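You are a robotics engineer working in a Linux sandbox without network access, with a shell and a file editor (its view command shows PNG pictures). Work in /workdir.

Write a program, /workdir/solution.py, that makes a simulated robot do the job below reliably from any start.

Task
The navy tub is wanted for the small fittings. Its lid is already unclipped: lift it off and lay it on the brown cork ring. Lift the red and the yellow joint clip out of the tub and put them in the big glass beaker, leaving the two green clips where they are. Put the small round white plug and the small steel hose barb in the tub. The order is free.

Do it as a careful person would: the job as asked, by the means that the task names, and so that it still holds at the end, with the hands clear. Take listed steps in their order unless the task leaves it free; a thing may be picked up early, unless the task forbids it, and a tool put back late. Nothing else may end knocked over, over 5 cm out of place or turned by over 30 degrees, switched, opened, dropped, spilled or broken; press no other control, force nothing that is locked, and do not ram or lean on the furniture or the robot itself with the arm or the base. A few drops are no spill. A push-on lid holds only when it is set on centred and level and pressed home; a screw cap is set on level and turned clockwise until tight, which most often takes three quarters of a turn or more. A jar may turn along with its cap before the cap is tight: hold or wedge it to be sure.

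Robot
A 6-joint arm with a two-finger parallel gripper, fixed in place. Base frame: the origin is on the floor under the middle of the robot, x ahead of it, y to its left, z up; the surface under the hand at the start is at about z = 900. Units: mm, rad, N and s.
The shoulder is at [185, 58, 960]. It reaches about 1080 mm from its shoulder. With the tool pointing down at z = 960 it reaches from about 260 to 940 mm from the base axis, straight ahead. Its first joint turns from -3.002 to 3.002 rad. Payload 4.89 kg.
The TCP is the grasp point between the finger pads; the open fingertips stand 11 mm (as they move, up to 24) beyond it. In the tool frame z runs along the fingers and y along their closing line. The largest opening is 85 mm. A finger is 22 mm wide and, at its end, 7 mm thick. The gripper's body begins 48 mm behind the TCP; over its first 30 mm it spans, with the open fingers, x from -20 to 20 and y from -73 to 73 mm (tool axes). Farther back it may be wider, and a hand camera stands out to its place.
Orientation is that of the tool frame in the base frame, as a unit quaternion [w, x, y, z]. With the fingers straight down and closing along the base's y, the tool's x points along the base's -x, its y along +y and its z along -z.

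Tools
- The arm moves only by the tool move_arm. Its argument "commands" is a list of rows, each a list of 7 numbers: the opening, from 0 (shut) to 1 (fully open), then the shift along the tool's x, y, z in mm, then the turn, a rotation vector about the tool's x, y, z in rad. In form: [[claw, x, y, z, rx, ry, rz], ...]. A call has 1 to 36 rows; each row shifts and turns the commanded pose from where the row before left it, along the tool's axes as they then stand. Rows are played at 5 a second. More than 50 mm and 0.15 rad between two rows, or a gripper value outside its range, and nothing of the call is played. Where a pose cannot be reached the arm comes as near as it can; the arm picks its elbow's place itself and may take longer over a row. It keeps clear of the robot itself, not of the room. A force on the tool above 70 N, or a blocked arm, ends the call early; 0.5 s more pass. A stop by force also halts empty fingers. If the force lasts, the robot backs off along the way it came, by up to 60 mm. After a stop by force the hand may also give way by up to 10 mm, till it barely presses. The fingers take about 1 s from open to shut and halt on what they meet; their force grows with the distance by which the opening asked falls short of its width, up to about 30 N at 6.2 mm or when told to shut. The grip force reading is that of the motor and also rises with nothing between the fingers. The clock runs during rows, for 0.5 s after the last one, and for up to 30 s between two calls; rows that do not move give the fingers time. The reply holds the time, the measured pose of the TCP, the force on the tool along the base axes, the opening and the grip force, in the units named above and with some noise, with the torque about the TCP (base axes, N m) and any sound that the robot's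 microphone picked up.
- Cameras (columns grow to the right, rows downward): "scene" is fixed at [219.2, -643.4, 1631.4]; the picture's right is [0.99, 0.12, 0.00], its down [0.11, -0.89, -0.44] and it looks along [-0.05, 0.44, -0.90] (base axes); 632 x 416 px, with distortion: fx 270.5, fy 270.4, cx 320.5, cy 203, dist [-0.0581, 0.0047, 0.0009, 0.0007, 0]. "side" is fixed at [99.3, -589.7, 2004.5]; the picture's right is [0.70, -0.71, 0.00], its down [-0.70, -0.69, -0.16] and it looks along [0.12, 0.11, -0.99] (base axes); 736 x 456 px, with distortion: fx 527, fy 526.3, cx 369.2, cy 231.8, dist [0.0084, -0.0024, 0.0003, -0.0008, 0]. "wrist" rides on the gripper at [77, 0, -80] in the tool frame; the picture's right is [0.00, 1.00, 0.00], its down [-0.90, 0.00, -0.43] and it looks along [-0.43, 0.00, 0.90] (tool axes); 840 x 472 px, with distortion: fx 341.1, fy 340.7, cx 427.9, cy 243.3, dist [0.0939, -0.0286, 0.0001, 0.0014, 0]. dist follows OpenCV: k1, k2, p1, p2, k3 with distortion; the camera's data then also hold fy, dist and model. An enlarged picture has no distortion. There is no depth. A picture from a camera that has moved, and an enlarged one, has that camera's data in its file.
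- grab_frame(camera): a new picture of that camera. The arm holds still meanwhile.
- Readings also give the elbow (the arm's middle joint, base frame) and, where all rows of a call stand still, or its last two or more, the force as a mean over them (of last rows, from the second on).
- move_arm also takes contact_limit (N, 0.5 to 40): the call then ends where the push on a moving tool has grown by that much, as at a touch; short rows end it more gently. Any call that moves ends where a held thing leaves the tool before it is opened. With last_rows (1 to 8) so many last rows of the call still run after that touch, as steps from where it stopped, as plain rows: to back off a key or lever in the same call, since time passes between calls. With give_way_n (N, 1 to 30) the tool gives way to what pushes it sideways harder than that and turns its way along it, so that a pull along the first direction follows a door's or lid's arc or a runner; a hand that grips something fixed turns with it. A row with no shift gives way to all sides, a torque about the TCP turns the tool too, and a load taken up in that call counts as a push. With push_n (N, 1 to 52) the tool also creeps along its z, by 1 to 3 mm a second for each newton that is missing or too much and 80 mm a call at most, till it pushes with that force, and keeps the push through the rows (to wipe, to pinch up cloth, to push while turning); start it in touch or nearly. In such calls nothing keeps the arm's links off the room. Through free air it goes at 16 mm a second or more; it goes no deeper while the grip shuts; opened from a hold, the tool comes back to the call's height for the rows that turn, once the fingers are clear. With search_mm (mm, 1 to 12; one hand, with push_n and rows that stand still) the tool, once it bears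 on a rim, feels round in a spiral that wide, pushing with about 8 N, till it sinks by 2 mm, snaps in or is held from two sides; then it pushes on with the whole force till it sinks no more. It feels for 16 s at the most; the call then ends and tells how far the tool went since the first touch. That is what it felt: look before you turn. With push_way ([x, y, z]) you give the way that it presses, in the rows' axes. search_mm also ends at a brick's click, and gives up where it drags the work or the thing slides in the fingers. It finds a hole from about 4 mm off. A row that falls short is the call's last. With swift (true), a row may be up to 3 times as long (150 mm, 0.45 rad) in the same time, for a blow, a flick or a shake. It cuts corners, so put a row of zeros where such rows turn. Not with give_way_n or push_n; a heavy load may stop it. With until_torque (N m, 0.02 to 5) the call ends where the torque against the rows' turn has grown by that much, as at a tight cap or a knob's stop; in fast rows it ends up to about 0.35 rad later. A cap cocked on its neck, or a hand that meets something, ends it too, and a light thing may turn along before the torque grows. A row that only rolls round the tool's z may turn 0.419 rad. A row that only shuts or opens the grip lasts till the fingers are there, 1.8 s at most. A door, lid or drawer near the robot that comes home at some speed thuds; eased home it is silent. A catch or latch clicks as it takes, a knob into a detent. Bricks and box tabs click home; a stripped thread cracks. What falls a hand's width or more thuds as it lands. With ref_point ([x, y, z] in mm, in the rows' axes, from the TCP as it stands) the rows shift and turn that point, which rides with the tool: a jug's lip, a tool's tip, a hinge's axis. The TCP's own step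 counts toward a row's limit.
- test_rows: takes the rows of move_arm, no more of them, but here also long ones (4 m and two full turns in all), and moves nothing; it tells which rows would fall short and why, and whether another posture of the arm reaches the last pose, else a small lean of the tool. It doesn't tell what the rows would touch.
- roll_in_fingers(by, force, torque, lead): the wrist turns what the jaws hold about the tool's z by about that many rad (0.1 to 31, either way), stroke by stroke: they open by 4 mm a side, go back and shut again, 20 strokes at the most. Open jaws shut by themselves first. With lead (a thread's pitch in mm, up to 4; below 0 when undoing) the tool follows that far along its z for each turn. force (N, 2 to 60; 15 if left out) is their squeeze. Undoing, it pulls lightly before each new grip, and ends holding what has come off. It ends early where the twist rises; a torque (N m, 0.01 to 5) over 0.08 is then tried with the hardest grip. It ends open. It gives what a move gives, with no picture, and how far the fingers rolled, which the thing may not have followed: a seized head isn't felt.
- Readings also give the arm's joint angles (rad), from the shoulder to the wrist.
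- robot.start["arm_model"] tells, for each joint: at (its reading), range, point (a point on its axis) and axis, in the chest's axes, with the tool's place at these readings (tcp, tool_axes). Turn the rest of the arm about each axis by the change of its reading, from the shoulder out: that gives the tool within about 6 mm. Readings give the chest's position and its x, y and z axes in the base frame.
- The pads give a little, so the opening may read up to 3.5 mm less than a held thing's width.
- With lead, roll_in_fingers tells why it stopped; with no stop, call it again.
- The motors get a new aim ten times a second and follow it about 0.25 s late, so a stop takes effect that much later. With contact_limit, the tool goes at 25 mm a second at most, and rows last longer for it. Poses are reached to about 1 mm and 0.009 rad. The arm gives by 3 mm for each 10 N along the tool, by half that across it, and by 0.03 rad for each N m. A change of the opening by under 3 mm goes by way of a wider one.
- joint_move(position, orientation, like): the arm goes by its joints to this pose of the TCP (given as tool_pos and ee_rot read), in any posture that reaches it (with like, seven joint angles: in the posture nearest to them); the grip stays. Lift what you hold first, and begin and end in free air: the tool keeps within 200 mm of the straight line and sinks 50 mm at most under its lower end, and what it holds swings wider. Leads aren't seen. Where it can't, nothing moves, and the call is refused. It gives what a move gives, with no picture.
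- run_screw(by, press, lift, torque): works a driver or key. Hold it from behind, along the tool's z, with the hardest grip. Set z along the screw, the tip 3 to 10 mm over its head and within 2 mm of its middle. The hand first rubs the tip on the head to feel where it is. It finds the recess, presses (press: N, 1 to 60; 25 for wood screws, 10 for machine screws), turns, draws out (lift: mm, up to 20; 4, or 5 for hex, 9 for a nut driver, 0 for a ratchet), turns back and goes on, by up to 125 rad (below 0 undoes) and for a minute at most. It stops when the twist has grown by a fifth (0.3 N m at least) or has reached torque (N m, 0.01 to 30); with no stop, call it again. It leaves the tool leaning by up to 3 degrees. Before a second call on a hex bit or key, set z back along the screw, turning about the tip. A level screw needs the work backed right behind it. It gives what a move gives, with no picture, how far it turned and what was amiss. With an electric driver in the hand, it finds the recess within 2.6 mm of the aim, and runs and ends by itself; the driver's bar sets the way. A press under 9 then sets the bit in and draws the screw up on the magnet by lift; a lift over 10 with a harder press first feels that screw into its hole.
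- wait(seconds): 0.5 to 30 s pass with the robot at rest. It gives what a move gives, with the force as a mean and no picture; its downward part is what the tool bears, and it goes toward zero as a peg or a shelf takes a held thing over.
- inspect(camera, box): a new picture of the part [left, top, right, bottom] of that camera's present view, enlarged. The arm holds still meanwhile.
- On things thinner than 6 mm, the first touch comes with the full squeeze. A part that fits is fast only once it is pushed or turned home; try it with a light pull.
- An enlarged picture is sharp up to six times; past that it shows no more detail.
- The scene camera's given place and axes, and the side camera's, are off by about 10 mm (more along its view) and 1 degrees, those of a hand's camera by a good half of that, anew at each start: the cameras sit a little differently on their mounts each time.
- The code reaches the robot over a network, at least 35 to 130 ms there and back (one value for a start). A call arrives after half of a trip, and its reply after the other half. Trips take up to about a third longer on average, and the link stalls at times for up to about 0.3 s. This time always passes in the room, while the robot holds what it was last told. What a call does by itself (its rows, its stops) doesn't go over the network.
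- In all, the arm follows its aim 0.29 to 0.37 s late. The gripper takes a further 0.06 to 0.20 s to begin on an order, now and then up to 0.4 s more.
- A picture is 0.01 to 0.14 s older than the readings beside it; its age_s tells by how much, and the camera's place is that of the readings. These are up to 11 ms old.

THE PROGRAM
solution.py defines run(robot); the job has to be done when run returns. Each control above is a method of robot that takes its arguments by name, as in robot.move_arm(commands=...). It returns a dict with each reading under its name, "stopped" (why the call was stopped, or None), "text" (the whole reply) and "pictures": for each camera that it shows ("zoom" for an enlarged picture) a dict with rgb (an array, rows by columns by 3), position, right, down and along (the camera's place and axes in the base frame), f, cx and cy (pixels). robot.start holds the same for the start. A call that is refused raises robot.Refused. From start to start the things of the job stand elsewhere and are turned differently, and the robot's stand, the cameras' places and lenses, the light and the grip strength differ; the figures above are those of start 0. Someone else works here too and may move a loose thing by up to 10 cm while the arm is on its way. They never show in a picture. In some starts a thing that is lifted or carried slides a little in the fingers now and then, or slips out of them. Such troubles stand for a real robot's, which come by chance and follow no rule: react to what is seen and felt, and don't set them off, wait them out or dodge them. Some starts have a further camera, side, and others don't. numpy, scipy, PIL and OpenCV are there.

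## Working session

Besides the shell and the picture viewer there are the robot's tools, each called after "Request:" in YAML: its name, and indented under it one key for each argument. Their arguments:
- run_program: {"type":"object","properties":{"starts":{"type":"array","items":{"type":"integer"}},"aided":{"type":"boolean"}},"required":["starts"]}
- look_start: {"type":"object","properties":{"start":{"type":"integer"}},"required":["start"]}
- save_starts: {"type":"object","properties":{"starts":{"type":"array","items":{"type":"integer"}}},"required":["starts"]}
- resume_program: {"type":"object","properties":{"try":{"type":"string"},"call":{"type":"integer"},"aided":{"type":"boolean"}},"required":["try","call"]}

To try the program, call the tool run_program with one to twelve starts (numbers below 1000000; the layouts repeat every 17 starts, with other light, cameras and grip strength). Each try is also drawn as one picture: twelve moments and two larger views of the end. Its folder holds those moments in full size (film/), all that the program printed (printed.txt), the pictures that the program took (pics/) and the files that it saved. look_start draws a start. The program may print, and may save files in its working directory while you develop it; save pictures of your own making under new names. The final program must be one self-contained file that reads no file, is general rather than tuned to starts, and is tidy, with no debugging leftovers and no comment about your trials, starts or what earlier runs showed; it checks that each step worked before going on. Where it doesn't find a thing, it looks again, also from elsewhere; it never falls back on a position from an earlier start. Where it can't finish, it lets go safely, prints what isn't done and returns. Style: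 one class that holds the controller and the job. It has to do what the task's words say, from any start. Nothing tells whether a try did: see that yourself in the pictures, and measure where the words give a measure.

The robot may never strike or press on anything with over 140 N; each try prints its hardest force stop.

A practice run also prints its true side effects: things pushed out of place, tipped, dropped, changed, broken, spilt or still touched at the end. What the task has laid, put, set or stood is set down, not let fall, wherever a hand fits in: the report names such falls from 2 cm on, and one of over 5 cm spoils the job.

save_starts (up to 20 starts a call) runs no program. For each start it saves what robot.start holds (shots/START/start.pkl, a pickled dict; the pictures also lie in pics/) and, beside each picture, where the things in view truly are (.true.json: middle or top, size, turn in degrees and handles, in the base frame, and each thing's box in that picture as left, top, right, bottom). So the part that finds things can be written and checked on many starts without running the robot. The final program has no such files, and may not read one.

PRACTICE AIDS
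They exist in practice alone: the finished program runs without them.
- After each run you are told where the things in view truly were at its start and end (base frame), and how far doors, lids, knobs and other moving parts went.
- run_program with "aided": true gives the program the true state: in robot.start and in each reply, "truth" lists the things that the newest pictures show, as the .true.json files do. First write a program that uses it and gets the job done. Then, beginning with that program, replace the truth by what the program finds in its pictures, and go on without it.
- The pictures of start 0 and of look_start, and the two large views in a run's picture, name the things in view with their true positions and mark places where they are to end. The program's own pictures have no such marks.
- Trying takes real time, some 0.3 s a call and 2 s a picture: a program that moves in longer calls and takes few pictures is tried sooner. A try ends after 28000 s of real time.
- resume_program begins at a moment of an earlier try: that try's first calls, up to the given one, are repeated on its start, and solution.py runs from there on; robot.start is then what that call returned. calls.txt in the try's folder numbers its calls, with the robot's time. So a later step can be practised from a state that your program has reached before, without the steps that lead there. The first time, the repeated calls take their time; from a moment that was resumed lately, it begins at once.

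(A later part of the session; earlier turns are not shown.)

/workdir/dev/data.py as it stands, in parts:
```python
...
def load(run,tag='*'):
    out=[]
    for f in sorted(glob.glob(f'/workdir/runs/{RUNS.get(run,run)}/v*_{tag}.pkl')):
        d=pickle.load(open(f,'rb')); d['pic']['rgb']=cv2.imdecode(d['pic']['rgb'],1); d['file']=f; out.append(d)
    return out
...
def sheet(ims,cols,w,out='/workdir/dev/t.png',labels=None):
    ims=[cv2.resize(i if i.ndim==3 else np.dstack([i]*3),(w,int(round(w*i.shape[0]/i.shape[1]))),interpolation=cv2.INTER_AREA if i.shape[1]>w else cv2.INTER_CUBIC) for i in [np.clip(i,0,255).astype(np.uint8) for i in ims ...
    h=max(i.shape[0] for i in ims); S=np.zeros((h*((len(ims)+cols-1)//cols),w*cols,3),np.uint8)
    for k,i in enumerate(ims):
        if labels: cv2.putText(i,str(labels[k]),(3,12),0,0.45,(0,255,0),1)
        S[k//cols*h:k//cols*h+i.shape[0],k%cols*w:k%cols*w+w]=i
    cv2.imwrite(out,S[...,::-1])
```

```bash
cd /workdir && cat dev/p2_see.py
```

```text
    # ------------------------------------------------------------------ pictures

    def view_of(self, picture, on_hand=True):
        """A view: the picture, its camera's corrected pose, and where the fingers hide the room."""
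        rot = np.column_stack([picture["right"], picture["down"], picture["along"]])
        view = {"pos": np.array(picture["position"], float), "rot": rot, "dist": picture.get("dist", np.zeros(5)),
                "centre": np.array([picture["cx"], picture["cy"]]),
                "focal": np.array([picture["f"], picture.get("fy", picture["f"])]),
                "rgb": cv2.GaussianBlur(picture["rgb"].astype(np.float32), (0, 0), 0.7),
                "hand": (self.pos, self.rot), "blind": np.zeros(picture["rgb"].shape[:2], np.float32)}
        if on_hand:
            view.update(self.remount(view, self.mount))
            hidden = np.zeros(view["blind"].shape, np.uint8)
            balls = self.balls_at(view["hand"], self.width)
            balls = np.vstack([balls[:36], balls[-1:] + (0, 0, 0, 2) if len(self.load) == 1 else balls[:0]])
            depths = (balls[:, :3] - view["pos"]) @ view["rot"][:, 2]
            for pixel, radius, depth in zip(project(view, balls[:, :3]), balls[:, 3], depths):
                if depth > 5:
                    cv2.circle(hidden, tuple(int(v) for v in pixel), int((radius + 4) * view["focal"][0] / depth), 1, -1)
            view["blind"][hidden > 0] = np.nan
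        return view

    def look(self, at=None):
        """A new view from the hand; with at, enlarged round that point."""
        picture = self.robot.grab_frame(camera="wrist")["pictures"]["wrist"]
        view = self.view_of(picture)
        if at is None:
            return view
        height, width = view["blind"].shape
        u, v = np.clip(np.nan_to_num(project(view, at)), (140, 80), (width - 141, height - 81)).astype(int).tolist()
        reply = self.robot.inspect(camera="wrist", box=[u - 140, v - 80, u + 140, v + 80])
        return self.view_of(reply["pictures"]["zoom"])

    def remount(self, view, mount):
        """The camera's pose when it sits off its given place by mount (a shift and a turn, in tool axes)."""
        axes = view["hand"][1]
        return {"pos": view["pos"] + axes @ mount[:3], "rot": turn(axes @ mount[3:], 1.0) @ view["rot"]}

    @staticmethod
    def fit(trace, guess, spread, reaches, kernel=STEP):
        """Moves a model till its outline lies on edges in the pictures.

        trace(params) gives for each picture an image, a view, outline points and points just
        outside them.  Returns the params, and the edge's strength at each outline point in sight.
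        """
        def frames(params):
            for image, view, points, outer in trace(params):
                pixels = project(view, points)
                along = np.gradient(pixels, axis=0)
                normals = np.column_stack([along[:, 1], -along[:, 0]]) / (np.hypot(*along.T)[:, None] + 1e-9)
                yield image, pixels, normals * np.sign(((project(view, outer) - pixels) * normals).sum(1))[:, None]

        def search(params, reach):
            steps = np.arange(-2 * reach - len(kernel) // 2, 2 * reach + len(kernel) // 2 + 1) / 2
            found = []
            for image, pixels, normals in frames(params):
                profile = read_off(image, pixels[:, None] + normals[:, None] * steps[:, None])
                rise = np.lib.stride_tricks.sliding_window_view(profile, len(kernel), axis=1) @ kernel
                seen = np.isfinite(rise[:, 2 * reach])
                rise = np.nan_to_num(rise, nan=-1e3)
                offsets = rise.argmax(1) / 2 - reach
                found.append(np.column_stack([pixels + normals * offsets[:, None], normals, rise.max(1), seen]))
            return np.vstack(found)

        params, spread = np.array(guess, float), np.array(spread, float)
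        for reach in reaches:
            found = search(params, reach)
            use = (found[:, 5] > 0) & (found[:, 4] > 2)
            if use.sum() < 12:
                break
            edges = found[use]
            weights = np.minimum(edges[:, 4] / np.median(edges[:, 4]), 1.0)

            def misfit(p, scale=0.5 + reach * 0.15):
                pixels = np.vstack([project(view, points) for _, view, points, _ in trace(p)])[use]
                off = np.nan_to_num(((pixels - edges[:, :2]) * edges[:, 2:4]).sum(1)) / scale
                return np.concatenate([weights * np.sign(off) * np.sqrt(np.log1p(off ** 2)), (p - guess) / spread])

            params = optimize.least_squares(misfit, params, x_scale=spread, max_nfev=12).x
        found = search(params, 2)
        return params, found[found[:, 5] > 0, 4]

    def calibrate(self, views):
        """Finds how the camera sits on the hand from the open fingers, which stay put in all views."""
        image = np.max([view["rgb"].mean(2) for view in views], axis=0)
        pos, rot = views[0]["hand"]
        still = dict(views[0], hand=(UP * 0, np.eye(3)), rot=rot.T @ views[0]["rot"],
                     pos=np.mean([(view["pos"] - view["hand"][0]) @ view["hand"][1] for view in views], axis=0))
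        still["rot"] = Rotation.from_matrix([view["hand"][1].T @ view["rot"] for view in views]).mean().as_matrix()
        lines = [(np.linspace(a, b, count) * (1, side, 1), np.multiply(out, (1, side, 1)))
                 for a, b, out, count in FINGER_EDGES for side in (1, -1)]

        def trace(mount):
            view = dict(still, **self.remount(still, mount))
            return [(image, view, points, points + out) for points, out in lines]

        mount, strength = self.fit(trace, np.zeros(6), [5.0] * 3 + [0.008] * 3, (45, 25, 10, 4, 2))
        if np.mean(strength > 10) < 0.8:
            return False
        self.mount = mount
        for view in views:
            view.update(self.remount(view, mount))
        return True

    # ------------------------------------------------------------------ finding the big things

    def silhouette(self, thing, view):
        """The outline of an upright thing as the view sees it: points, and points just outside."""
        points = self.outline(thing["size"], 100) @ turn(UP, thing["yaw"]).T
        normals = np.cross(np.roll(points, -1, axis=0) - np.roll(points, 1, axis=0), UP)
        points = points + thing["pos"]
        points[:, 2] += thing["size"][3] * (((view["pos"] - points) * normals).sum(1) < 0)
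        return points, points + normals * 0.1

    def search_box(self, views, colour, thing, reach, avoid=None):
        """The thing shifted, and turned by up to 45 degrees, to where a patch of its colour fits it best."""
        size = thing["size"]
        grid, cells = plan_grid(thing["pos"] + UP * size[3], reach + 130, 5.0), plan_grid(UP * 0, 150, 5.0)
        plan = sum(np.nan_to_num(lay_flat(view, tinted(view, colour), grid) - 0.3) for view in views)
        if avoid is not None:
            plan[self.gap_aside(avoid, grid) < 0] = 0
        allowed, best = np.linalg.norm(grid[..., :2] - thing["pos"][:2], axis=2) <= reach, (-np.inf, None)
        for yaw in thing["yaw"] + np.radians([0] if size is RING else range(-45, 46, 5)):
            gap = self.gap_aside({"pos": UP * 0, "yaw": yaw, "size": size}, cells)
            inside = (gap < 0) & (gap > (-24 if size is RING else -np.inf))
            score = np.where(allowed, match(plan, inside, (gap > 4) & (gap < 24)), -np.inf)
            if score.max() > best[0]:
                best = (score.max(), dict(thing, pos=grid.reshape(-1, 3)[score.argmax()] - UP * size[3], yaw=yaw))
        return best[1]

    def refine(self, thing, views, images, outline, least, kernel=STEP):
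        """The thing fitted to the edges in the views, and the share of its outline that shows."""
        def placed(params):
            return dict(thing, pos=at_height(params, thing["pos"][2]), yaw=params[2])

        def trace(params):
            return [(image + view["blind"], view, *part) for view, image in zip(views, images)
                    for part in outline(placed(params), view)]

        scale = max(view["focal"][0] / np.linalg.norm(thing["pos"] - view["pos"]) for view in views)
        reaches = [max(int(mm * scale), 2) for mm in (14, 7, 3, 1.5)]
        params, strength = self.fit(trace, [*thing["pos"][:2], thing["yaw"]], [20, 20, 0.2], reaches, kernel)
        return placed(params), np.sum(strength > least) / max(len(strength), 40)

    def find_navy(self, views, thing, reach, avoid=None):
        """The lid or the tub round its former place, or None."""
        def outline(placed, view):
            points, outer = self.silhouette(placed, view)
            if placed["size"] is TUB:  # its foot is lost in its reflection
                keep = points[:, 2] > placed["pos"][2]
            else:  # its far edge is lost against the tub
                keep = (points - placed["pos"]) @ heading(placed["yaw"]) < LID[1] - 25
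            return [(points, np.where(keep[:, None], outer, np.nan))]

        images = [view["rgb"][..., 0] - view["rgb"][..., 2] for view in views]
        found, share = self.refine(thing, views, images, outline, 5)
        for swing in (0, np.pi / 2):
            if share < 0.8:
                start = self.search_box(views, "navy", dict(thing, yaw=thing["yaw"] + swing), reach, avoid)
                found, share = max((found, share), self.refine(start, views, images, outline, 5), key=lambda f: f[1])
        self.share = share
        return found if share > 0.5 else None

    def find_ring(self, views, near, reach):
        start = self.search_box(views, "cork", {"pos": at_height(near, BENCH), "yaw": 0.0, "size": RING}, reach)
        found, share = self.refine(start, views, [view["rgb"][..., 2] for view in views],
                                   lambda placed, view: [self.silhouette(placed, view)], 8)
        band = found["pos"] + self.outline((46, 46, 46, 0), 40) + UP * RING[3]
        cork = np.concatenate([read_off(tinted(view, "cork") + view["blind"], project(view, band)) for view in views])
        self.share = share, np.sum(cork > 0.5) / max(np.isfinite(cork).sum(), 15)
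        return found if share > 0.4 and np.sum(cork > 0.5) > 0.7 * max(np.isfinite(cork).sum(), 15) else None

    def find_beaker(self, views, near, reach):
        """The beaker, by the thin dark circles of its rim and its foot, or None."""
        def outline(placed, view):
            circles = [(self.outline((r, r, r, 0), count), placed["pos"] + UP * z) for r, z, count in BEAKER_LINES]
            return [(middle + circle, middle + circle * 1.1) for circle, middle in circles]

        images, score = [], 0
        grid = plan_grid(at_height(near, BENCH), reach + 60, 2.5)
        radii = np.linalg.norm(plan_grid(UP * 0, 60, 2.5), axis=2)
        for view in views:
            grey = view["rgb"].mean(2)
            closed = cv2.morphologyEx(grey, cv2.MORPH_CLOSE, cv2.getStructuringElement(cv2.MORPH_ELLIPSE, (11, 11)))
            images.append(cv2.GaussianBlur(100 * (closed - grey) / (closed + 30), (0, 0), 1.0))
            lines = np.clip(images[-1] - 2, 0, 10)
            score = score + cv2.dilate(sum(
                match(lay_flat(view, lines, grid + UP * z), abs(radii - r) < 2, abs(abs(radii - r) - 8) < 2)
                for r, z, _ in BEAKER_LINES), np.ones((3, 3)))
        score[np.linalg.norm(grid[..., :2] - near[:2], axis=2) > reach] = -np.inf
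        for name in ("lid", "tub", "ring"):
            if name in self.things:
                score[self.gap_aside(self.things[name], grid) < 25] = -np.inf
        start = {"pos": grid.reshape(-1, 3)[score.argmax()], "yaw": 0.0, "size": BEAKER}
        found, share = self.refine(start, views, images, outline, 4, LINE)
        self.share = share, score.max()
        return found if share > 0.4 else None
```

```bash
cd /workdir && cat dev/p3_job.py
```

```text
    # ------------------------------------------------------------------ the lid

    @staticmethod
    def pinch_pose(edge, yaw, hold, pitch, width, gap=0.0):
        """The pose with the lower pad gap under the point edge of a lid that points along yaw.

        hold is (place along the edge, skew of the fingers, side of the camera).
        """
        _, skew, side = hold
        along, across = heading(yaw + skew), heading(yaw + skew + np.pi / 2) * side
        rot = turn(heading(yaw + np.pi / 2), pitch) @ np.column_stack([across, UP * side, along])
        return edge - rot[:, 2] * (tip_reach(width) - PINCH_DEPTH) + rot[:, 1] * side * (width / 2 - gap), rot

    def lifting_poses(self, lid, hold, pitch):
        """Poses to hover, slide over the edge, close in, tilt the lid, and raise it."""
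        yaw, back = lid["yaw"], heading(lid["yaw"] + hold[1])
        edge = lid["pos"] - heading(yaw) * LID[1] + heading(yaw + np.pi / 2) * hold[0]
        rise = 15 + 160 * (pitch - np.radians(23))
        tilt = np.arcsin(rise / 150)
        return [self.pinch_pose(edge + shift, yaw, hold, angle, width, gap) for shift, angle, width, gap in (
            (UP * 90 - back * 25, np.radians(35), PINCH_OPEN, 6), (UP * 8 - back * 24, pitch, PINCH_OPEN, 6),
            (UP * 0, pitch, PINCH_OPEN, 6), (UP * 0, pitch, 15, 0), (UP * rise, tilt + 0.02, 9, 0),
            (UP * (rise + 50), tilt, LID[3], 0))]

    def laying_poses(self, middle, yaw, hold, pitch):
        """Poses to hover, touch the ring's far rim, lower the loose lid flat, and draw back."""
        back, left = heading(yaw), heading(yaw + np.pi / 2)
        ring = self.things["ring"]
        reach = RING[0] - 4 + (ring["pos"] - middle) @ back
        pivot = at_height(middle, BENCH + RING[3]) + back * reach + left * hold[0]
        tilt = np.radians(14)

        def edge(angle):
            return pivot - (back * np.cos(angle) - UP * np.sin(angle)) * (LID[1] + reach)

        away = -heading(yaw + hold[1])
        return [self.pinch_pose(point, yaw, hold, angle, width, gap) for point, angle, width, gap in (
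            (edge(tilt) + UP * 60, tilt, LID[3], 0), (edge(tilt), tilt, LID[3], 0), (edge(tilt), tilt, 16, 0),
            (edge(tilt / 2), (tilt + pitch) / 2, 16, 0), (edge(tilt / 2), (tilt + pitch) / 2, 24, 0),
            (edge(0), pitch, 24, 0), (edge(0), pitch, 24, 4), (edge(0) + away * 24, pitch, 24, 4),
            (edge(0) + away * 30 + UP * 90, pitch, 24, 4))]

    def bench_gap(self, pose, width):
        """How far the hand stays over the bench and whatever else lies on it."""
        balls = self.balls_at(pose, width)
        gaps = balls[:, 2] - balls[:, 3] - BENCH
        if len(self.clutter):
            aside = np.linalg.norm(balls[:, None, :2] - self.clutter, axis=2).min(1) - balls[:, 3] - 4
            gaps = np.minimum(gaps, np.maximum(aside, gaps - 20))
        return gaps.min()

    def plan_lifting(self):
        lid, best = self.things["lid"], (-np.inf, None)
        for along in (0, -15, 15, -30, 30, -45, 45, -60, 60, -72, 72):
            for skew in np.radians([0, 12, 24]) * -np.sign(along or 1):
                for side in (1, -1):
                    for pitch in np.radians([23, 29, 36]):
                        hold = (along, skew, side)
                        cost = abs(along) * 0.06 + abs(skew) * 4 + (pitch - 0.4) * 35 + (side < 0) * 0.2
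                        if 15 - cost < best[0]:
                            continue
                        poses = self.lifting_poses(lid, hold, pitch)
                        gap = min(self.clearance(poses[:3], PINCH_OPEN, True, ("lid", "tub")),
                                  self.clearance(poses[3:], 10, True, ("lid", "tub")),
                                  self.bench_gap(poses[2], PINCH_OPEN) + 8)
                        if min(gap, 15) - cost > best[0]:
                            best = (min(gap, 15) - cost, (hold, pitch, gap))
        if best[1] is None or best[1][2] < 2:
            raise Trouble("the lid's edge is hemmed in")
        return best[1][:2]

    def plan_laying(self, hold, present):
        """Where, which way round and how steeply to lay the lid so that all stays clear."""
        ring, best = self.things["ring"], (-np.inf, None)
        load, self.load = self.load, np.zeros((0, 4))
        outline = self.outline(LID, 48)
        for swing in np.radians(sorted(range(-75, 76, 5), key=abs)):
            yaw = present + swing
            for shift in [UP * 0] + [heading(a) * r for r in (8, 16) for a in np.arange(8) * np.pi / 4 + yaw]:
                middle = at_height(ring["pos"] + shift, BENCH + RING[3])
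                rim = middle + outline @ turn(UP, yaw).T
                room = min(self.gap_to(thing, rim - UP * 8).min() * (1 if name in ("tub", "beaker") else 0.4)
                           for name, thing in self.things.items() if name not in ("ring", "lid"))
                for pitch in np.radians([29, 36]):
                    cost = abs(swing) * 3 + np.linalg.norm(shift) * 0.45 + (pitch - 0.5) * 15
                    if min(room, 16) - cost <= best[0]:
                        continue
                    poses = self.laying_poses(middle, yaw, hold, pitch)
                    gap = min(self.clearance(poses[:2] + poses[6:], 24, True, ("lid", "ring")), room,
                              self.bench_gap(poses[6], 24) + 8)
                    if min(gap, 16) - cost > best[0] and self.reachable(poses[0], poses[6]):
                        best = (min(gap, 16) - cost, (middle, yaw, pitch, gap))
        self.load = load
        if best[1] is None or best[1][3] < -5:
            raise Trouble("there is no room for the lid on the ring")
        return best[1][:3]

    def reachable(self, *poses):
        """Whether the flipped wrist keeps clear of the robot's own shoulder and upper arm."""
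        for pose in poses:
            arm = self.solve(pose, True)
            if arm is None:
                return False
            joints, links = arm
            out, left = heading(joints[0]), heading(joints[0] + np.pi / 2)
            root = self.shoulder + left * self.side_step
            body = np.vstack([np.linspace(root, root + 300 * (out * np.sin(joints[1]) + UP * np.cos(joints[1])), 7),
                              self.shoulder, self.shoulder - UP * 80])
            wrist = np.vstack([links[:5, :3], pose[0] - pose[1][:, 2] * (self.hand_length + 20)])
            if np.linalg.norm(wrist[:, None] - body, axis=2).min() < 135:
                return False
        return True

    @staticmethod
    def outline(size, count):
        """Points round a rounded box, with x across its width and y along its length."""
        length, width, corner, _ = size
        angles = np.linspace(0, np.pi / 2, 9)
        arcs = [np.column_stack([np.cos(angles + k * np.pi / 2), np.sin(angles + k * np.pi / 2)]) * corner
                + np.array([width - corner, length - corner]) * signs
                for k, signs in enumerate(((1, 1), (-1, 1), (-1, -1), (1, -1)))]
        loop = np.vstack(arcs + [arcs[0][:1]])
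        marks = np.concatenate([[0], np.cumsum(np.linalg.norm(np.diff(loop, axis=0), axis=1))])
        spots = np.linspace(0, marks[-1], count, endpoint=False)
        return np.column_stack([np.interp(spots, marks, loop[:, 0]), np.interp(spots, marks, loop[:, 1]), spots * 0])

    def open_air(self, flipped):
        """A pose high over the bench's front, where the wrist has room to turn over."""
        yaw = bearing(self.gate - self.shoulder)
        if not flipped:
            return self.upright(at_height(self.shoulder + heading(yaw) * 420, BENCH + 300))
        edge = at_height(self.shoulder + heading(yaw) * 560, BENCH + 260)
        return self.pinch_pose(edge, yaw, (0, 0, 1), np.radians(25), PINCH_OPEN)

    def take_posture(self, flipped):
        if self.flipped != flipped:
            self.travel(self.open_air(self.flipped))
            self.change_posture(self.open_air(flipped), flipped)

    def lift_lid(self):
        self.grip(PINCH_OPEN)
        self.take_posture(True)
        for _ in range(4):
            seen = {name: thing["pos"] for name, thing in self.things.items()}
            hold, pitch = self.plan_lifting()
            self.travel(self.lifting_poses(self.things["lid"], hold, pitch)[0])
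            self.see_lid()
            if all(apart(self.things[name]["pos"], pos) < 10 for name, pos in seen.items()):
                break
        _, before, around, closed, tilted, raised = self.lifting_poses(self.things["lid"], hold, pitch)
        self.move(self.between(self.aim, before, 0.6), step=25)
        if self.feel(before, around) > 4:
            self.move(self.shifted(UP * 10 - heading(self.things["lid"]["yaw"]) * 25), step=10)
            self.move(self.shifted(UP * 80), step=20)
            raise Trouble("the hand met something on its way to the lid's edge")
        self.opening = 15
        self.move(closed, step=5)
        self.opening = 0
        self.move(tilted, raised, step=22)
        if not 3 < self.width < 10:
            raise Trouble("the lid is not in the fingers")
        lid = self.things.pop("lid")
        flat = self.pinch_pose(heading(np.pi / 2) * hold[0] - heading(0) * LID[1], 0.0, hold, 0.0, LID[3])
        rim = (self.outline(LID, 28) + UP * 3 - flat[0]) @ flat[1]
        self.load = np.column_stack([rim, np.full(len(rim), 4.0)])
        return hold, lid["yaw"]

    def lay_lid(self, hold, yaw):
        for _ in range(4):
            seen = self.things["ring"]["pos"]
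            middle, facing, pitch = self.plan_laying(hold, yaw)
            self.travel(self.laying_poses(middle, facing, hold, pitch)[0], step=25)
            self.see_ring()
            if apart(self.things["ring"]["pos"], seen) < 6:
                break
        middle = middle + self.things["ring"]["pos"] - seen
        _, touch, loose, half, looser, flat, free, back, clear = self.laying_poses(middle, facing, hold, pitch)
        if self.width < 3:
            raise Trouble("the lid has left the fingers")
        self.move(self.between(self.aim, touch, 0.7), step=15)
        self.feel(touch, step=4)
        self.see_ring()
        self.load = np.zeros((0, 4))
        self.things["lid"] = {"pos": middle, "yaw": facing, "size": LID}
        self.opening = 16
        self.move(loose, half, step=14)
        self.opening = 24
        self.move(looser, flat, free, step=14)
        self.move(back, step=8)
        self.move(clear, step=25)

    # ------------------------------------------------------------------ the small things

    @staticmethod
    def over(pose, distance=66.0):
        """The pose from which the hand comes straight along its fingers to this one."""
        return pose[0] - pose[1][:, 2] * distance, pose[1]

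    def grounded(self, point, rot, widths, floor):
        """The pose with point on the tool's axis and the fingertips just clear of the floor."""
        tips = np.array([(x, y * (w / 2 + 7), tip_reach(w)) for w in widths for x in (-11, 11) for y in (-1, 1)])
        depth = (point[2] + (tips @ rot[2]).min() - floor - 2.5) / -rot[2, 2]
        return point + rot[:, 2] * depth, rot

    def plan_grasp(self, name):
        """The pose and opening that take a small thing with the most room round the fingers."""
        thing, best = self.things[name], (-np.inf, None)
        middle, width = thing["pos"] + UP * thing["size"][3] / 2, 2 * thing["size"][0]
        for swing in np.radians(sorted(range(-120, 121, 15), key=abs)):
            for tilt in (0.0, 0.3, -0.3, 0.6, -0.6):
                rot = self.upright(middle + UP * 15, swing)[1] @ turn([0, 1, 0], tilt)
                cost = abs(swing) + abs(tilt) * 12 + abs(rot[2, 1]) * 15
                if "mouth" in thing:
                    cost += 5 * (rot[:, 1] @ heading(thing["mouth"])) ** 4
                for spare in (22, 16, 10):
                    if 8 + spare * 0.25 - cost > best[0]:
                        pose = self.grounded(middle, rot, (width, width + spare), thing["pos"][2])
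                        gap = self.clearance([self.over(pose, d) for d in (0, 15, 40, 66)], width + spare, False, (name,))
                        if min(gap, 8) + spare * 0.25 - cost > best[0]:
                            best = (min(gap, 8) + spare * 0.25 - cost, (pose, width + spare, gap))
        if best[1][2] < -3:
            raise Trouble(f"the {name} is hemmed in")
        return best[1][:2]

    def pick(self, name):
        for _ in range(5):
            seen = self.things[name]["pos"]
            pose, self.opening = self.plan_grasp(name)
            self.travel(self.over(pose))
            self.see_small(name)
            if np.linalg.norm(self.things[name]["pos"] - seen) < 4:
                break
        else:
            raise Trouble(f"the {name} does not stay in one place")
        pose = (pose[0] + self.things[name]["pos"] - seen, pose[1])
        self.move(self.over(pose, 50), step=15)
        if self.feel(pose) > 5:
            self.move(self.over(pose), step=15)
            raise Trouble(f"the fingers met something on their way down to the {name}")
        self.grip(0)
        thing = self.things.pop(name)
        self.load = np.array([[0, 0, (thing["pos"] + UP * 12 - self.pos) @ self.rot[:, 2], 14.0]])
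        self.move(self.over(pose), step=15)
        if self.width < 6:
            raise Trouble(f"the {name} is not in the fingers")

    def put_in_beaker(self, name):
        for _ in range(4):
            seen = self.things["beaker"]["pos"]
            self.travel(self.upright(seen + UP * (BEAKER[3] + 65)), step=30)
            self.see_beaker()
            if apart(self.things["beaker"]["pos"], seen) < 8:
                break
        if self.width < 6:
            raise Trouble(f"the {name} has left the fingers")
        rim = self.things["beaker"]["pos"] + UP * BEAKER[3]
        release = self.width + 6
        balls = self.hand_balls(release)
        wide = balls[np.hypot(balls[:, 0], balls[:, 1]) + balls[:, 3] > BEAKER_BORE - 2]
        above, mouth, low = (self.upright(rim + UP * z) for z in (65, 48, (wide[:, 2] + wide[:, 3]).max() + 2))
        self.move(above, mouth, step=15)
        if self.feel(low) > 12:
            self.move(above, step=15)
            raise Trouble("the hand met the beaker's rim")
        self.see_beaker()
        self.grip(release)
        self.load = np.zeros((0, 4))
        self.play([self.aim] * 2)
        self.move(above, step=12)

    def free_spot(self):
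        """The pose that stands the held thing on the tub's floor with the most room."""
        tub, best = self.things["tub"], (-np.inf, None)
        floor = tub["pos"][2] + TUB_FLOOR
        for x in range(-40, 41, 10):
            for y in range(-60, 41, 10):
                spot = at_height(tub["pos"] + heading(tub["yaw"]) * x + heading(tub["yaw"] + np.pi / 2) * y, floor + 12)
                for swing in np.radians([0, 40, -40]):
                    cost = np.hypot(x, y) * 0.04 + x * 0.02 + abs(swing) * 2
                    if 15 - cost > best[0]:
                        pose = self.grounded(spot, self.upright(spot + UP * 12, swing)[1], (self.width,), floor)
                        gap = self.clearance([self.over(pose, d) for d in (0, 25, 66)], self.width + 12, False)
                        if min(gap, 15) - cost > best[0]:
                            best = (min(gap, 15) - cost, (pose, spot))
        return best[1]

    def put_in_tub(self, name):
        for _ in range(4):
            seen = self.things["tub"]["pos"]
            pose, spot = self.free_spot()
            self.travel(self.over(pose), step=30)
            self.see_tub()
            if apart(self.things["tub"]["pos"], seen) < 8:
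                break
        if self.width < 6:
            raise Trouble(f"the {name} has left the fingers")
        self.move(self.over(pose, 45), step=15)
        self.feel(self.over(pose, 12), self.over(pose, -4), step=3)
        radius, height = SMALL[name]
        self.things[name] = {"pos": spot - UP * 12, "yaw": 0.0, "size": (radius, radius, radius, height)}
        self.grip(self.width + 12)
        self.load = np.zeros((0, 4))
        self.move(self.over(pose), step=12)

    def do(self):
        self.survey()
        self.lay_lid(*self.lift_lid())
        self.take_posture(False)
        self.opening = FULL_OPEN
        self.see_laid_lid()
        for name in ("red clip", "yellow clip"):
            self.opening = FULL_OPEN
            self.travel(self.upright(self.things["tub"]["pos"] + UP * 100 - heading(self.things["tub"]["yaw"] + np.pi / 2) * 15))
            self.see_tub()
            self.pick(name)
            self.put_in_beaker(name)
            self.see_beaker()
        for name in ("plug", "barb"):
            self.opening = FULL_OPEN
            self.look_down_on(name)
            self.pick(name)
            self.put_in_tub(name)
            self.see_tub()
        self.travel(self.open_air(False))
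```

```bash
cd /workdir && cat dev/d_aided.py; cat dev/data.py dev/off.py dev/t1.py dev/cal2.py; cat dev/ev.sh
```

```text
import pickle, traceback, builtins, sys
LOG=open('log.txt','w')
def print(*a): builtins.print(*a,file=LOG,flush=True)
class Dev(Job):
    n=0
    def read(self, reply):
        self.clock=reply['clock']; self.text=reply['text']
        if reply.get('stopped'): print('  STOP t',self.clock,reply['stopped'][:110],np.round(reply['tool_pos']))
        if 'sound' in reply['text'] or 'heard' in reply['text']: print('  SOUND',[l for l in reply['text'].split('\n') if 'sound' in l or 'heard' in l])
        print('.',self.clock,sys._getframe(2).f_code.co_name,sys._getframe(3).f_code.co_name,np.round(reply['tool_pos']),'ask',getattr(self,'opening',0),'w',reply['grip_width'],'gf',reply['gripper_force'],'F',reply['ft_force'])
        self.upd(reply)
        return super().read(reply)
    def upd(self,o):
        if not hasattr(self,'T'): self.T={}
        self.clips=[t for t in o.get('truth') or [] if t['name']=='joint clip'] or getattr(self,'clips',[])
        for t in o.get('truth') or []: self.T[t['name']]=t
    def snap(self,tag,cam='wrist',box=None):
        o=self.robot.grab_frame(camera=cam) if box is None else self.robot.inspect(camera=cam,box=box)
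        self.upd(o); p=list(o['pictures'].values())[0]
        q=dict(p); q['rgb']=cv2.imencode('.png',p['rgb'])[1]
        pickle.dump(dict(pic=q,pos=self.pos,rot=self.rot,width=self.width,truth=o.get('truth'),tag=tag),open(f'v{self.n:02d}_{tag}.pkl','wb')); self.n+=1
        return p
    def take(self,name):
        full={'lid':'navy tub lid','tub':'navy clip tub','ring':'cork ring','beaker':'big beaker','plug':'white blanking plug','barb':'steel hose barb'}[name]
        self.put(name,self.T[full])
    def put(self,name,t):
        pos=at_height(t['centre'],t['foot_top_z'][0]); yaw=np.radians(t['yaw']+90)
        if name in ('lid','tub') and heading(yaw)@pos<0: yaw+=np.pi
        size={'lid':LID,'tub':TUB,'ring':RING,'beaker':BEAKER}.get(name) or (SMALL[name.rstrip('12')][0],)*3+(SMALL[name.rstrip('12')][1],)
        th=dict(pos=pos,yaw=yaw,size=size)
        if 'clip' in name and t['tilt']<20: th.update(mouth=yaw)
        if name in self.things and apart(self.things[name]['pos'],pos)>5: print('  MOVED',name,'t',self.clock,np.round(self.things[name]['pos']),'->',pos,'tcp',np.round(self.pos))
        self.things[name]=th
    def survey(self):
        for n in ('lid','tub','ring','beaker','plug','barb'): self.take(n)
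        self.place_gear(dict(self.things['tub'],yaw=self.things['lid']['yaw']))
        a=bearing(self.things['lid']['pos']-self.shoulder)
        spots=[(0.4,380,330),(-0.1,450,290),(-0.55,430,280)]
        if bearing(self.pos-self.shoulder)<a-0.15: spots=spots[::-1]
        for d,r,z in spots:
            self.travel(self.upright(at_height(self.shoulder+heading(a+d)*r,BENCH+z))); self.snap('survey')
        for n in ('lid','tub','ring','beaker','plug','barb'): self.take(n)
    def see_lid(self):
        self.snap('lid'); self.take('lid'); self.take('ring'); self.take('tub'); self.take('beaker')
    def see_ring(self):
        self.snap('ring'); self.take('ring'); self.take('beaker'); print('  held lid',self.T['navy tub lid'],self.width)
    def see_laid_lid(self):
        self.travel(self.upright(at_height(self.things['lid']['pos']-unit(at_height(self.things['lid']['pos'],0))*60,BENCH+200))); self.snap('laid'); self.take('lid'); print('  LAID',self.T['navy tub lid'],self.things['ring']['pos'])
    def see_beaker(self):
        self.snap('beaker'); self.take('beaker')
    def see_tub(self,tag='tub'):
        p=self.snap(tag); self.take('tub'); k=0
        for t in self.clips:
            if apart(t['centre'],self.things['tub']['pos'])>110 or t['centre'][2]>930: continue
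            d=np.array(t['centre'])-p['position']; z=d@p['along']; u=int(p['cx']+p['f']*(d@p['right'])/z); v=int(p['cy']+p['f']*(d@p['down'])/z); k=int(18*p['f']/z)
            if not (0<u<840 and 0<v<472): continue
            h=cv2.cvtColor(np.ascontiguousarray(p['rgb'][max(v-k,0):v+k,max(u-k,0):u+k]),cv2.COLOR_RGB2HSV).reshape(-1,3); h=h[(h[:,1]>110)&(h[:,2]>50)][:,0]
            c=[((h<9)|(h>170)).sum(),((h>12)&(h<34)).sum(),((h>45)&(h<90)).sum()]
            if max(c)<30: continue
            name=['red clip','yellow clip','green clip'][int(np.argmax(c))]
            if name=='green clip': name+='1' if (t['centre']-self.things['tub']['pos'])@heading(self.things['tub']['yaw']+np.pi/2)>0 else '2'
            if name not in self.things:
                d=(t['centre']-self.things['tub']['pos'])@turn(UP,self.things['tub']['yaw']); print('  clip',name,np.round(d),round(t['yaw']-np.degrees(self.things['tub']['yaw'])))
            self.put(name,t)
    def see_small(self,name):
        if 'clip' in name and apart(self.things[name]['pos'],self.things['tub']['pos'])>120: self.snap('lost'); self.snap('lostzoom',box=[308,163,548,323])
        elif 'clip' in name: self.see_tub('clip')
        else:
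            p=self.snap('hover_'+name); self.snap('zoom_'+name,box=[308,163,548,323]); self.take(name)
    def look_down_on(self,name):
        for _ in range(3):
            p=self.things[name]['pos']; self.travel(self.upright(at_height(p+unit(at_height(p-self.shoulder,0))*77,BENCH+110)))
            self.snap('down_'+name); self.snap('zoom_'+name,box=[308,10,548,170]); self.take(name)
            if apart(p,self.things[name]['pos'])<10: break
    def do(self):
        self.survey()
        self.lay_lid(*self.lift_lid())
        self.take_posture(False)
        self.opening = FULL_OPEN
        self.see_laid_lid()
        for name in ("red clip", "yellow clip","plug","barb"):
            for k in range(3):
                try:
                    self.load=np.zeros((0,4)); self.opening = FULL_OPEN
                    if 'clip' in name:
                        self.travel(self.upright(self.things["tub"]["pos"] + UP * 100 - heading(self.things["tub"]["yaw"] + np.pi / 2) * 15))
                        self.see_tub()
                        if name not in self.things:
                            self.tour('search'); self.put(name,[t for t in self.clips if apart(t['centre'],self.things['tub']['pos'])>120 and apart(t['centre'],self.things['beaker']['pos'])>50][0])
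                        self.pick(name); self.put_in_beaker(name); self.see_beaker()
                    else:
                        self.take(name); self.pick(name); self.put_in_tub(name); self.see_tub()
                    break
                except Trouble as e:
                    print('  RETRY',name,e,'t',self.clock,np.round(self.pos),self.width); self.read(self.robot.wait(seconds=2)); self.snap('retry'); self.snap('retry_scene','scene')
                    print('   ',[(t['centre'],t['tilt']) for t in self.clips],[(self.T[n]['centre'],self.T[n]['tilt']) for n in ('white blanking plug','steel hose barb')])
                    if self.width>6 and len(self.load): raise
        self.tour('final')
    def tour(self,tag):
        self.opening=FULL_OPEN
        a=bearing(self.things['tub']['pos']-self.shoulder)
        for d,r,z in [(0.4,380,330),(-0.1,450,290),(-0.55,430,280)]:
            self.travel(self.upright(at_height(self.shoulder+heading(a+d)*r,BENCH+z))); self.snap(tag)
    def plan_lifting(self):
        r=super().plan_lifting(); print('  lift plan',np.round(r[0],2),round(np.degrees(r[1]))); return r
    def plan_grasp(self,name):
        r=super().plan_grasp(name); print('  grasp plan',name,'swing',round(np.degrees(wrap(bearing(-r[0][1][:,0])-bearing(r[0][0]-self.shoulder)))),'lean',round(np.degrees(np.arccos(-r[0][1][2,2]))),r[1],round(self.clearance([r[0]],r[1],False,(name,)),1)); return r
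    def plan_laying(self,hold,present):
        r=super().plan_laying(hold,present); print('  lay plan',np.round(r[0]-self.things['ring']['pos']),round(np.degrees(r[1]-present)),round(np.degrees(r[2]))); return r
    def route(self,*a,**k):
        r=super().route(*a,**k)
        if r[1]<10: print('  route gap',round(r[1],1),'to',np.round(a[0][0]))
        return r
    def pick(self,name):
        super().pick(name); print('  picked',name,'t',self.clock,'w',self.width)
    def grip(self,o):
        if o>0 and len(self.load): print('  release at',self.pos,'w',self.width)
        super().grip(o)


def run(robot):
    j=Dev(robot)
    try: j.do()
    except Exception as e:
        print(traceback.format_exc()[-600:])
        print('TROUBLE',e,'t',j.clock,j.pos,j.width); print([f.name for f in traceback.extract_tb(e.__traceback__)]); print(j.text)
        builtins.print('TROUBLE',e); j.snap('trouble'); j.read(j.robot.wait(seconds=2)); j.snap('trouble'); j.snap('trouble_scene','scene'); print(j.T['navy tub lid'],j.clips)
import pickle,glob,cv2,numpy as np,os
RUNS={0:'014_start0',3:'014_start3',7:'014_start7',**{i:f'015_start{i}' for i in (1,2,4,5,6,8,9)},**{i:f'016_start{i}' for i in range(10,17)}}
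RUNS=dict(sorted(RUNS.items()))
def load(run,tag='*'):
    out=[]
    for f in sorted(glob.glob(f'/workdir/runs/{RUNS.get(run,run)}/v*_{tag}.pkl')):
        d=pickle.load(open(f,'rb')); d['pic']['rgb']=cv2.imdecode(d['pic']['rgb'],1); d['file']=f; out.append(d)
    return out
def truth(d,name):
    return [t for t in d['truth'] if name in t['name']]
def sheet(ims,cols,w,out='/workdir/dev/t.png',labels=None):
    ims=[cv2.resize(i if i.ndim==3 else np.dstack([i]*3),(w,int(round(w*i.shape[0]/i.shape[1]))),interpolation=cv2.INTER_AREA if i.shape[1]>w else cv2.INTER_CUBIC) for i in [np.clip(i,0,255).astype(np.uint8) for i in ims]]
    h=max(i.shape[0] for i in ims); S=np.zeros((h*((len(ims)+cols-1)//cols),w*cols,3),np.uint8)
    for k,i in enumerate(ims):
        if labels: cv2.putText(i,str(labels[k]),(3,12),0,0.45,(0,255,0),1)
        S[k//cols*h:k//cols*h+i.shape[0],k%cols*w:k%cols*w+w]=i
    cv2.imwrite(out,S[...,::-1])
import sys,time; sys.path.insert(0,'/workdir/dev')
from data import *
exec(''.join(open(f'/workdir/dev/{n}.py').read() for n in ('p0_head','p1_arm','p2_see','p3_job')))
np.set_printoptions(suppress=True,precision=1,linewidth=200,legacy='1.25')
START=pickle.load(open('/workdir/shots/0/start.pkl','rb'))
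class Rb: start=START
def newjob(i=None):
    r=Rb()
    if i is not None: r.start=pickle.load(open(f'/workdir/shots/{i}/start.pkl','rb'))
    return Job(r)
def view(j,d,held=False):
    j.pos,j.rot,j.width=d['pos'],d['rot'],d['width']; j.load=np.array([[0,0,14,14.]]) if held else np.zeros((0,4)); return j.view_of(d['pic'])
def th(t,size):
    pos=at_height(t['centre'],t['foot_top_z'][0]); yaw=np.radians(t['yaw']+90)
    if heading(yaw)@pos<0: yaw+=np.pi
    return dict(pos=pos,yaw=yaw,size=size)
def calibrated(i):
    j=newjob(i if isinstance(i,int) else None); D=load(i,'survey'); V=[view(j,d) for d in D]; ok=j.calibrate(V); assert ok
    return j,D,[view(j,d) for d in D]
from off import *
def err(f,t,size):
    if f is None: return 'NONE'
    T=th(t,size); y=T['yaw'] if size in (LID,TUB) else bearing(T['pos']); e=(f['pos']-T['pos'])@turn(UP,y)
    return f"({e[0]:5.1f},{e[1]:5.1f}"+(f",{np.degrees(wrap(2*(f['yaw']-T['yaw']))/2):4.1f})" if size in (LID,TUB) else ")")
def sh(j): return str(np.round(j.share,2).tolist())
def tr(D,n): return [t for d in D for t in truth(d,n)][-1]
if __name__=='__main__':
  for i in RUNS:
    t0=time.time(); j,D,V=calibrated(i); P=j.robot.start['pictures']; j0=newjob(i)
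    S=[j0.view_of(p,k=='wrist') for k,p in P.items() if k!='side']
    g=j0.search_box(S,'navy',dict(pos=np.array([500,-250,940.]),yaw=0,size=(90,90,90,6)),700); g=j0.search_box(S,'navy',dict(pos=g['pos'],yaw=bearing(g['pos']-j.shoulder),size=LID),60); T=tr(D,'tub lid'); t1=time.time()
    out=[i,'first',err(g,T,LID)]
    lid=j.find_navy(V,g,100); out+=['lid',err(lid,T,LID),sh(j)]; j.things['lid']=lid; t2=time.time()
    c=lid['pos']-heading(lid['yaw'])*330-heading(lid['yaw']+np.pi/2)*130
    r=j.find_ring(V,c,480); out+=['ring',err(r,tr(D,'cork'),RING),sh(j)]; j.things['ring']=r; t3=time.time()
    b=j.find_beaker(V,c,480); out+=['beaker',err(b,tr(D,'beaker'),BEAKER),sh(j)]
    print(*out,np.diff([t0,t1,t2,t3,time.time()]))
from off import *
import cal0
M=pickle.load(open('/workdir/dev/mounts.pkl','rb')); E=[]
for i in RUNS:
    t=time.time(); j,D,V=calibrated(i); d=D[1]; v=V[1]; w=cal0.mk0(d,M[i]); row=[]
    for P in ([0,0,85],[0,0,300],[0,250,300],[0,-250,300],[-200,0,300]):
        X=d['pos']+d['rot']@P; uv=project(w,X)
        r=optimize.least_squares(lambda e:project(v,X+d['rot']@[e[0],e[1],0])-uv,[0,0]).x; row+=list(r)
    E.append(row); print(i,j.mount[:3],np.degrees(j.mount[3:]),np.array(row),round(time.time()-t,2))
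print(np.mean(E,0),np.std(E,0))
for d in "$@"; do echo "== $d"; grep -v '^\. ' $d/log.txt | grep -E 'STOP|SOUND|RETRY|MOVED|TROUBLE|route gap|^    \[|Error|plan' | grep -v 'MOVED lid' | sed 's/; the commanded pose[^[]*/ /; s/the force on the tool changed by as much as was asked/TOUCH/' | cut -c1-230; done
```

```bash
cd /workdir/dev && cat > s1.py <<'E'
from data import *
import sys
ims=[];lab=[]
for i in map(int,sys.argv[2].split(',')):
    for d in load(i,sys.argv[1]):
        ims.append(d['pic']['rgb']);lab.append(f'{i}')
sheet(ims,int(sys.argv[3]),int(sys.argv[4]),labels=lab)
E
python s1.py survey 0,4,11,14 3 560; cat cal0.py; ls ../runs/016_start10
```

```text
import sys; sys.path.insert(0,'/workdir/dev')
from data import *
exec(open('/workdir/dev/p0_head.py').read()+open('/workdir/dev/p1_arm.py').read()+open('/workdir/dev/p3_job.py').read())
np.set_printoptions(suppress=True,precision=2,linewidth=200)
def mk(d,m=np.zeros(6)):
    p=d['pic']; R=np.column_stack([p['right'],p['down'],p['along']])
    return dict(pos=np.array(p['position'])+R@m[:3],rot=R@turn(m[3:],1),dist=p.get('dist',np.zeros(5)),centre=np.array([p['cx'],p['cy']]),focal=np.array([p['f'],p.get('fy',p['f'])]),rgb=p['rgb'].astype(np.float32))
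def blind(d,v):
    b=Job.hand_balls(d['width'])[:36]; P=b[:,:3]@d['rot'].T+d['pos']; uv=project(v,P); z=(P-v['pos'])@v['rot'][:,2]
    m=np.zeros(v['rgb'].shape[:2],np.uint8)
    for (u,w),zz,r in zip(uv,z,b[:,3]):
        if np.isfinite(u): cv2.circle(m,(int(u),int(w)),int((r+9)*v['focal'][0]/zz),1,-1)
    return np.where(m>0,np.nan,0).astype(np.float32)
def sil(thing,v,n=120):
    o=Job.outline(thing['size'],n)@turn(UP,thing['yaw']).T; t=np.roll(o,-1,0)-np.roll(o,1,0); N=np.cross(t,UP); N/=np.linalg.norm(N,axis=1)[:,None]
    P=o+thing['pos']; face=((v['pos']-P)*N).sum(1)>0
    return P+UP*thing['size'][3]*(~face)[:,None],N,face
def th(t,size):
    pos=at_height(t['centre'],t['foot_top_z'][0]); yaw=np.radians(t['yaw']+90)
    if heading(yaw)@pos<0: yaw+=np.pi
    return dict(pos=pos,yaw=yaw,size=size)
def search(im,uv,nn,reach):
    s=np.arange(-reach-1,reach+1.01,.5); prof=read_off(im,uv[:,None]+nn[:,None]*s[:,None]); g=prof[:,4:]-prof[:,:-4]; ok=np.isfinite(g).all(1); g=np.nan_to_num(g)
    k=g.argmax(1); return s[2:-2][k],g.max(1),ok
def truemount(i,show=False):
    items=[]
    for d in load(i):
        if d['tag'] not in ('survey','lid','laid','tub','final','clip'): continue
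        v=mk(d); b=blind(d,v); rgb=cv2.GaussianBlur(v['rgb'],(0,0),.7)
        nav=rgb[...,0]-rgb[...,2]+b
        if d['tag'] in('survey','lid','laid','final') and truth(d,'tub lid'): items.append((d,nav,th(truth(d,'tub lid')[0],LID),d['tag'] in('survey','lid')))
        if d['tag'] in('survey',) and truth(d,'cork'): items.append((d,rgb[...,2]+b,th(truth(d,'cork')[0],RING),False))
        if d['tag'] in('tub','clip'): items.append((d,nav,th(truth(d,'clip tub')[0],TUB),False))
    m=np.zeros(6)
    for reach in (20,10,5,3):
        T=[]
        for d,im,t,front in items:
            v=mk(d,m); P,N,face=sil(t,v); uv=project(v,P); tg=project(v,P+np.cross(UP,N))-uv; nn=np.column_stack([tg[:,1],-tg[:,0]]); nn/=np.linalg.norm(nn,axis=1)[:,None]; nn*=np.sign(((project(v,P+N)-uv)*nn).sum(1))[:,None]
            off,g,ok=search(im,uv,nn,reach); ok&=g>10
            if front: ok&=(P-t['pos'])@heading(t['yaw'])<50
            if t['size'] is TUB: ok&=~face
            T.append((d,P[ok],uv[ok]+nn[ok]*off[ok,None],nn[ok],np.linalg.norm(P[ok]-v['pos'],axis=1)/341))
        res=lambda m:[((project(mk0(d,m),P)-uv)*nn).sum(1)*np.minimum(w,.8) for d,P,uv,nn,w in T]
        m=optimize.least_squares(lambda m:np.concatenate(res(m)),m,loss='cauchy',f_scale=reach*.15,x_scale=[1,1,1,.003,.003,.003]).x
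    r=res(m)
    return m,[(it[0]['tag'],it[2]['size'][0],len(x),round(float(np.median(x)),2)) for it,x in zip(items,r) if len(x)],np.median(np.abs(np.concatenate(r)))
def mk0(d,m):
    p=d['pic']; R=np.column_stack([p['right'],p['down'],p['along']])
    return dict(pos=np.array(p['position'])+R@m[:3],rot=R@turn(m[3:],1),dist=p.get('dist',np.zeros(5)),centre=np.array([p['cx'],p['cy']]),focal=np.array([p['f'],p.get('fy',p['f'])]))
if __name__=='__main__':
    M={}
    for i in RUNS:
        m,info,e=truemount(i); M[i]=m; print(i,m[:3],np.degrees(m[3:]),round(e,2), [round(np.mean([x[3] for x in info if x[1]==s]),2) for s in (105.5,56,103.5)])
    pickle.dump(M,open('/workdir/dev/mounts.pkl','wb'))
calls.txt
film
film.png
log.txt
pics
printed.txt
solution.py
v00_survey.pkl
v01_survey.pkl
v02_survey.pkl
v03_lid.pkl
v04_ring.pkl
v05_ring.pkl
v06_laid.pkl
v07_tub.pkl
v08_clip.pkl
v09_beaker.pkl
v10_beaker.pkl
v11_beaker.pkl
v12_tub.pkl
v13_clip.pkl
v14_beaker.pkl
v15_beaker.pkl
v16_beaker.pkl
v17_hover_plug.pkl
v18_zoom_plug.pkl
v19_tub.pkl
v20_tub.pkl
v21_hover_barb.pkl
v22_zoom_barb.pkl
v23_tub.pkl
v24_tub.pkl
v25_final.pkl
v26_final.pkl
v27_final.pkl
```

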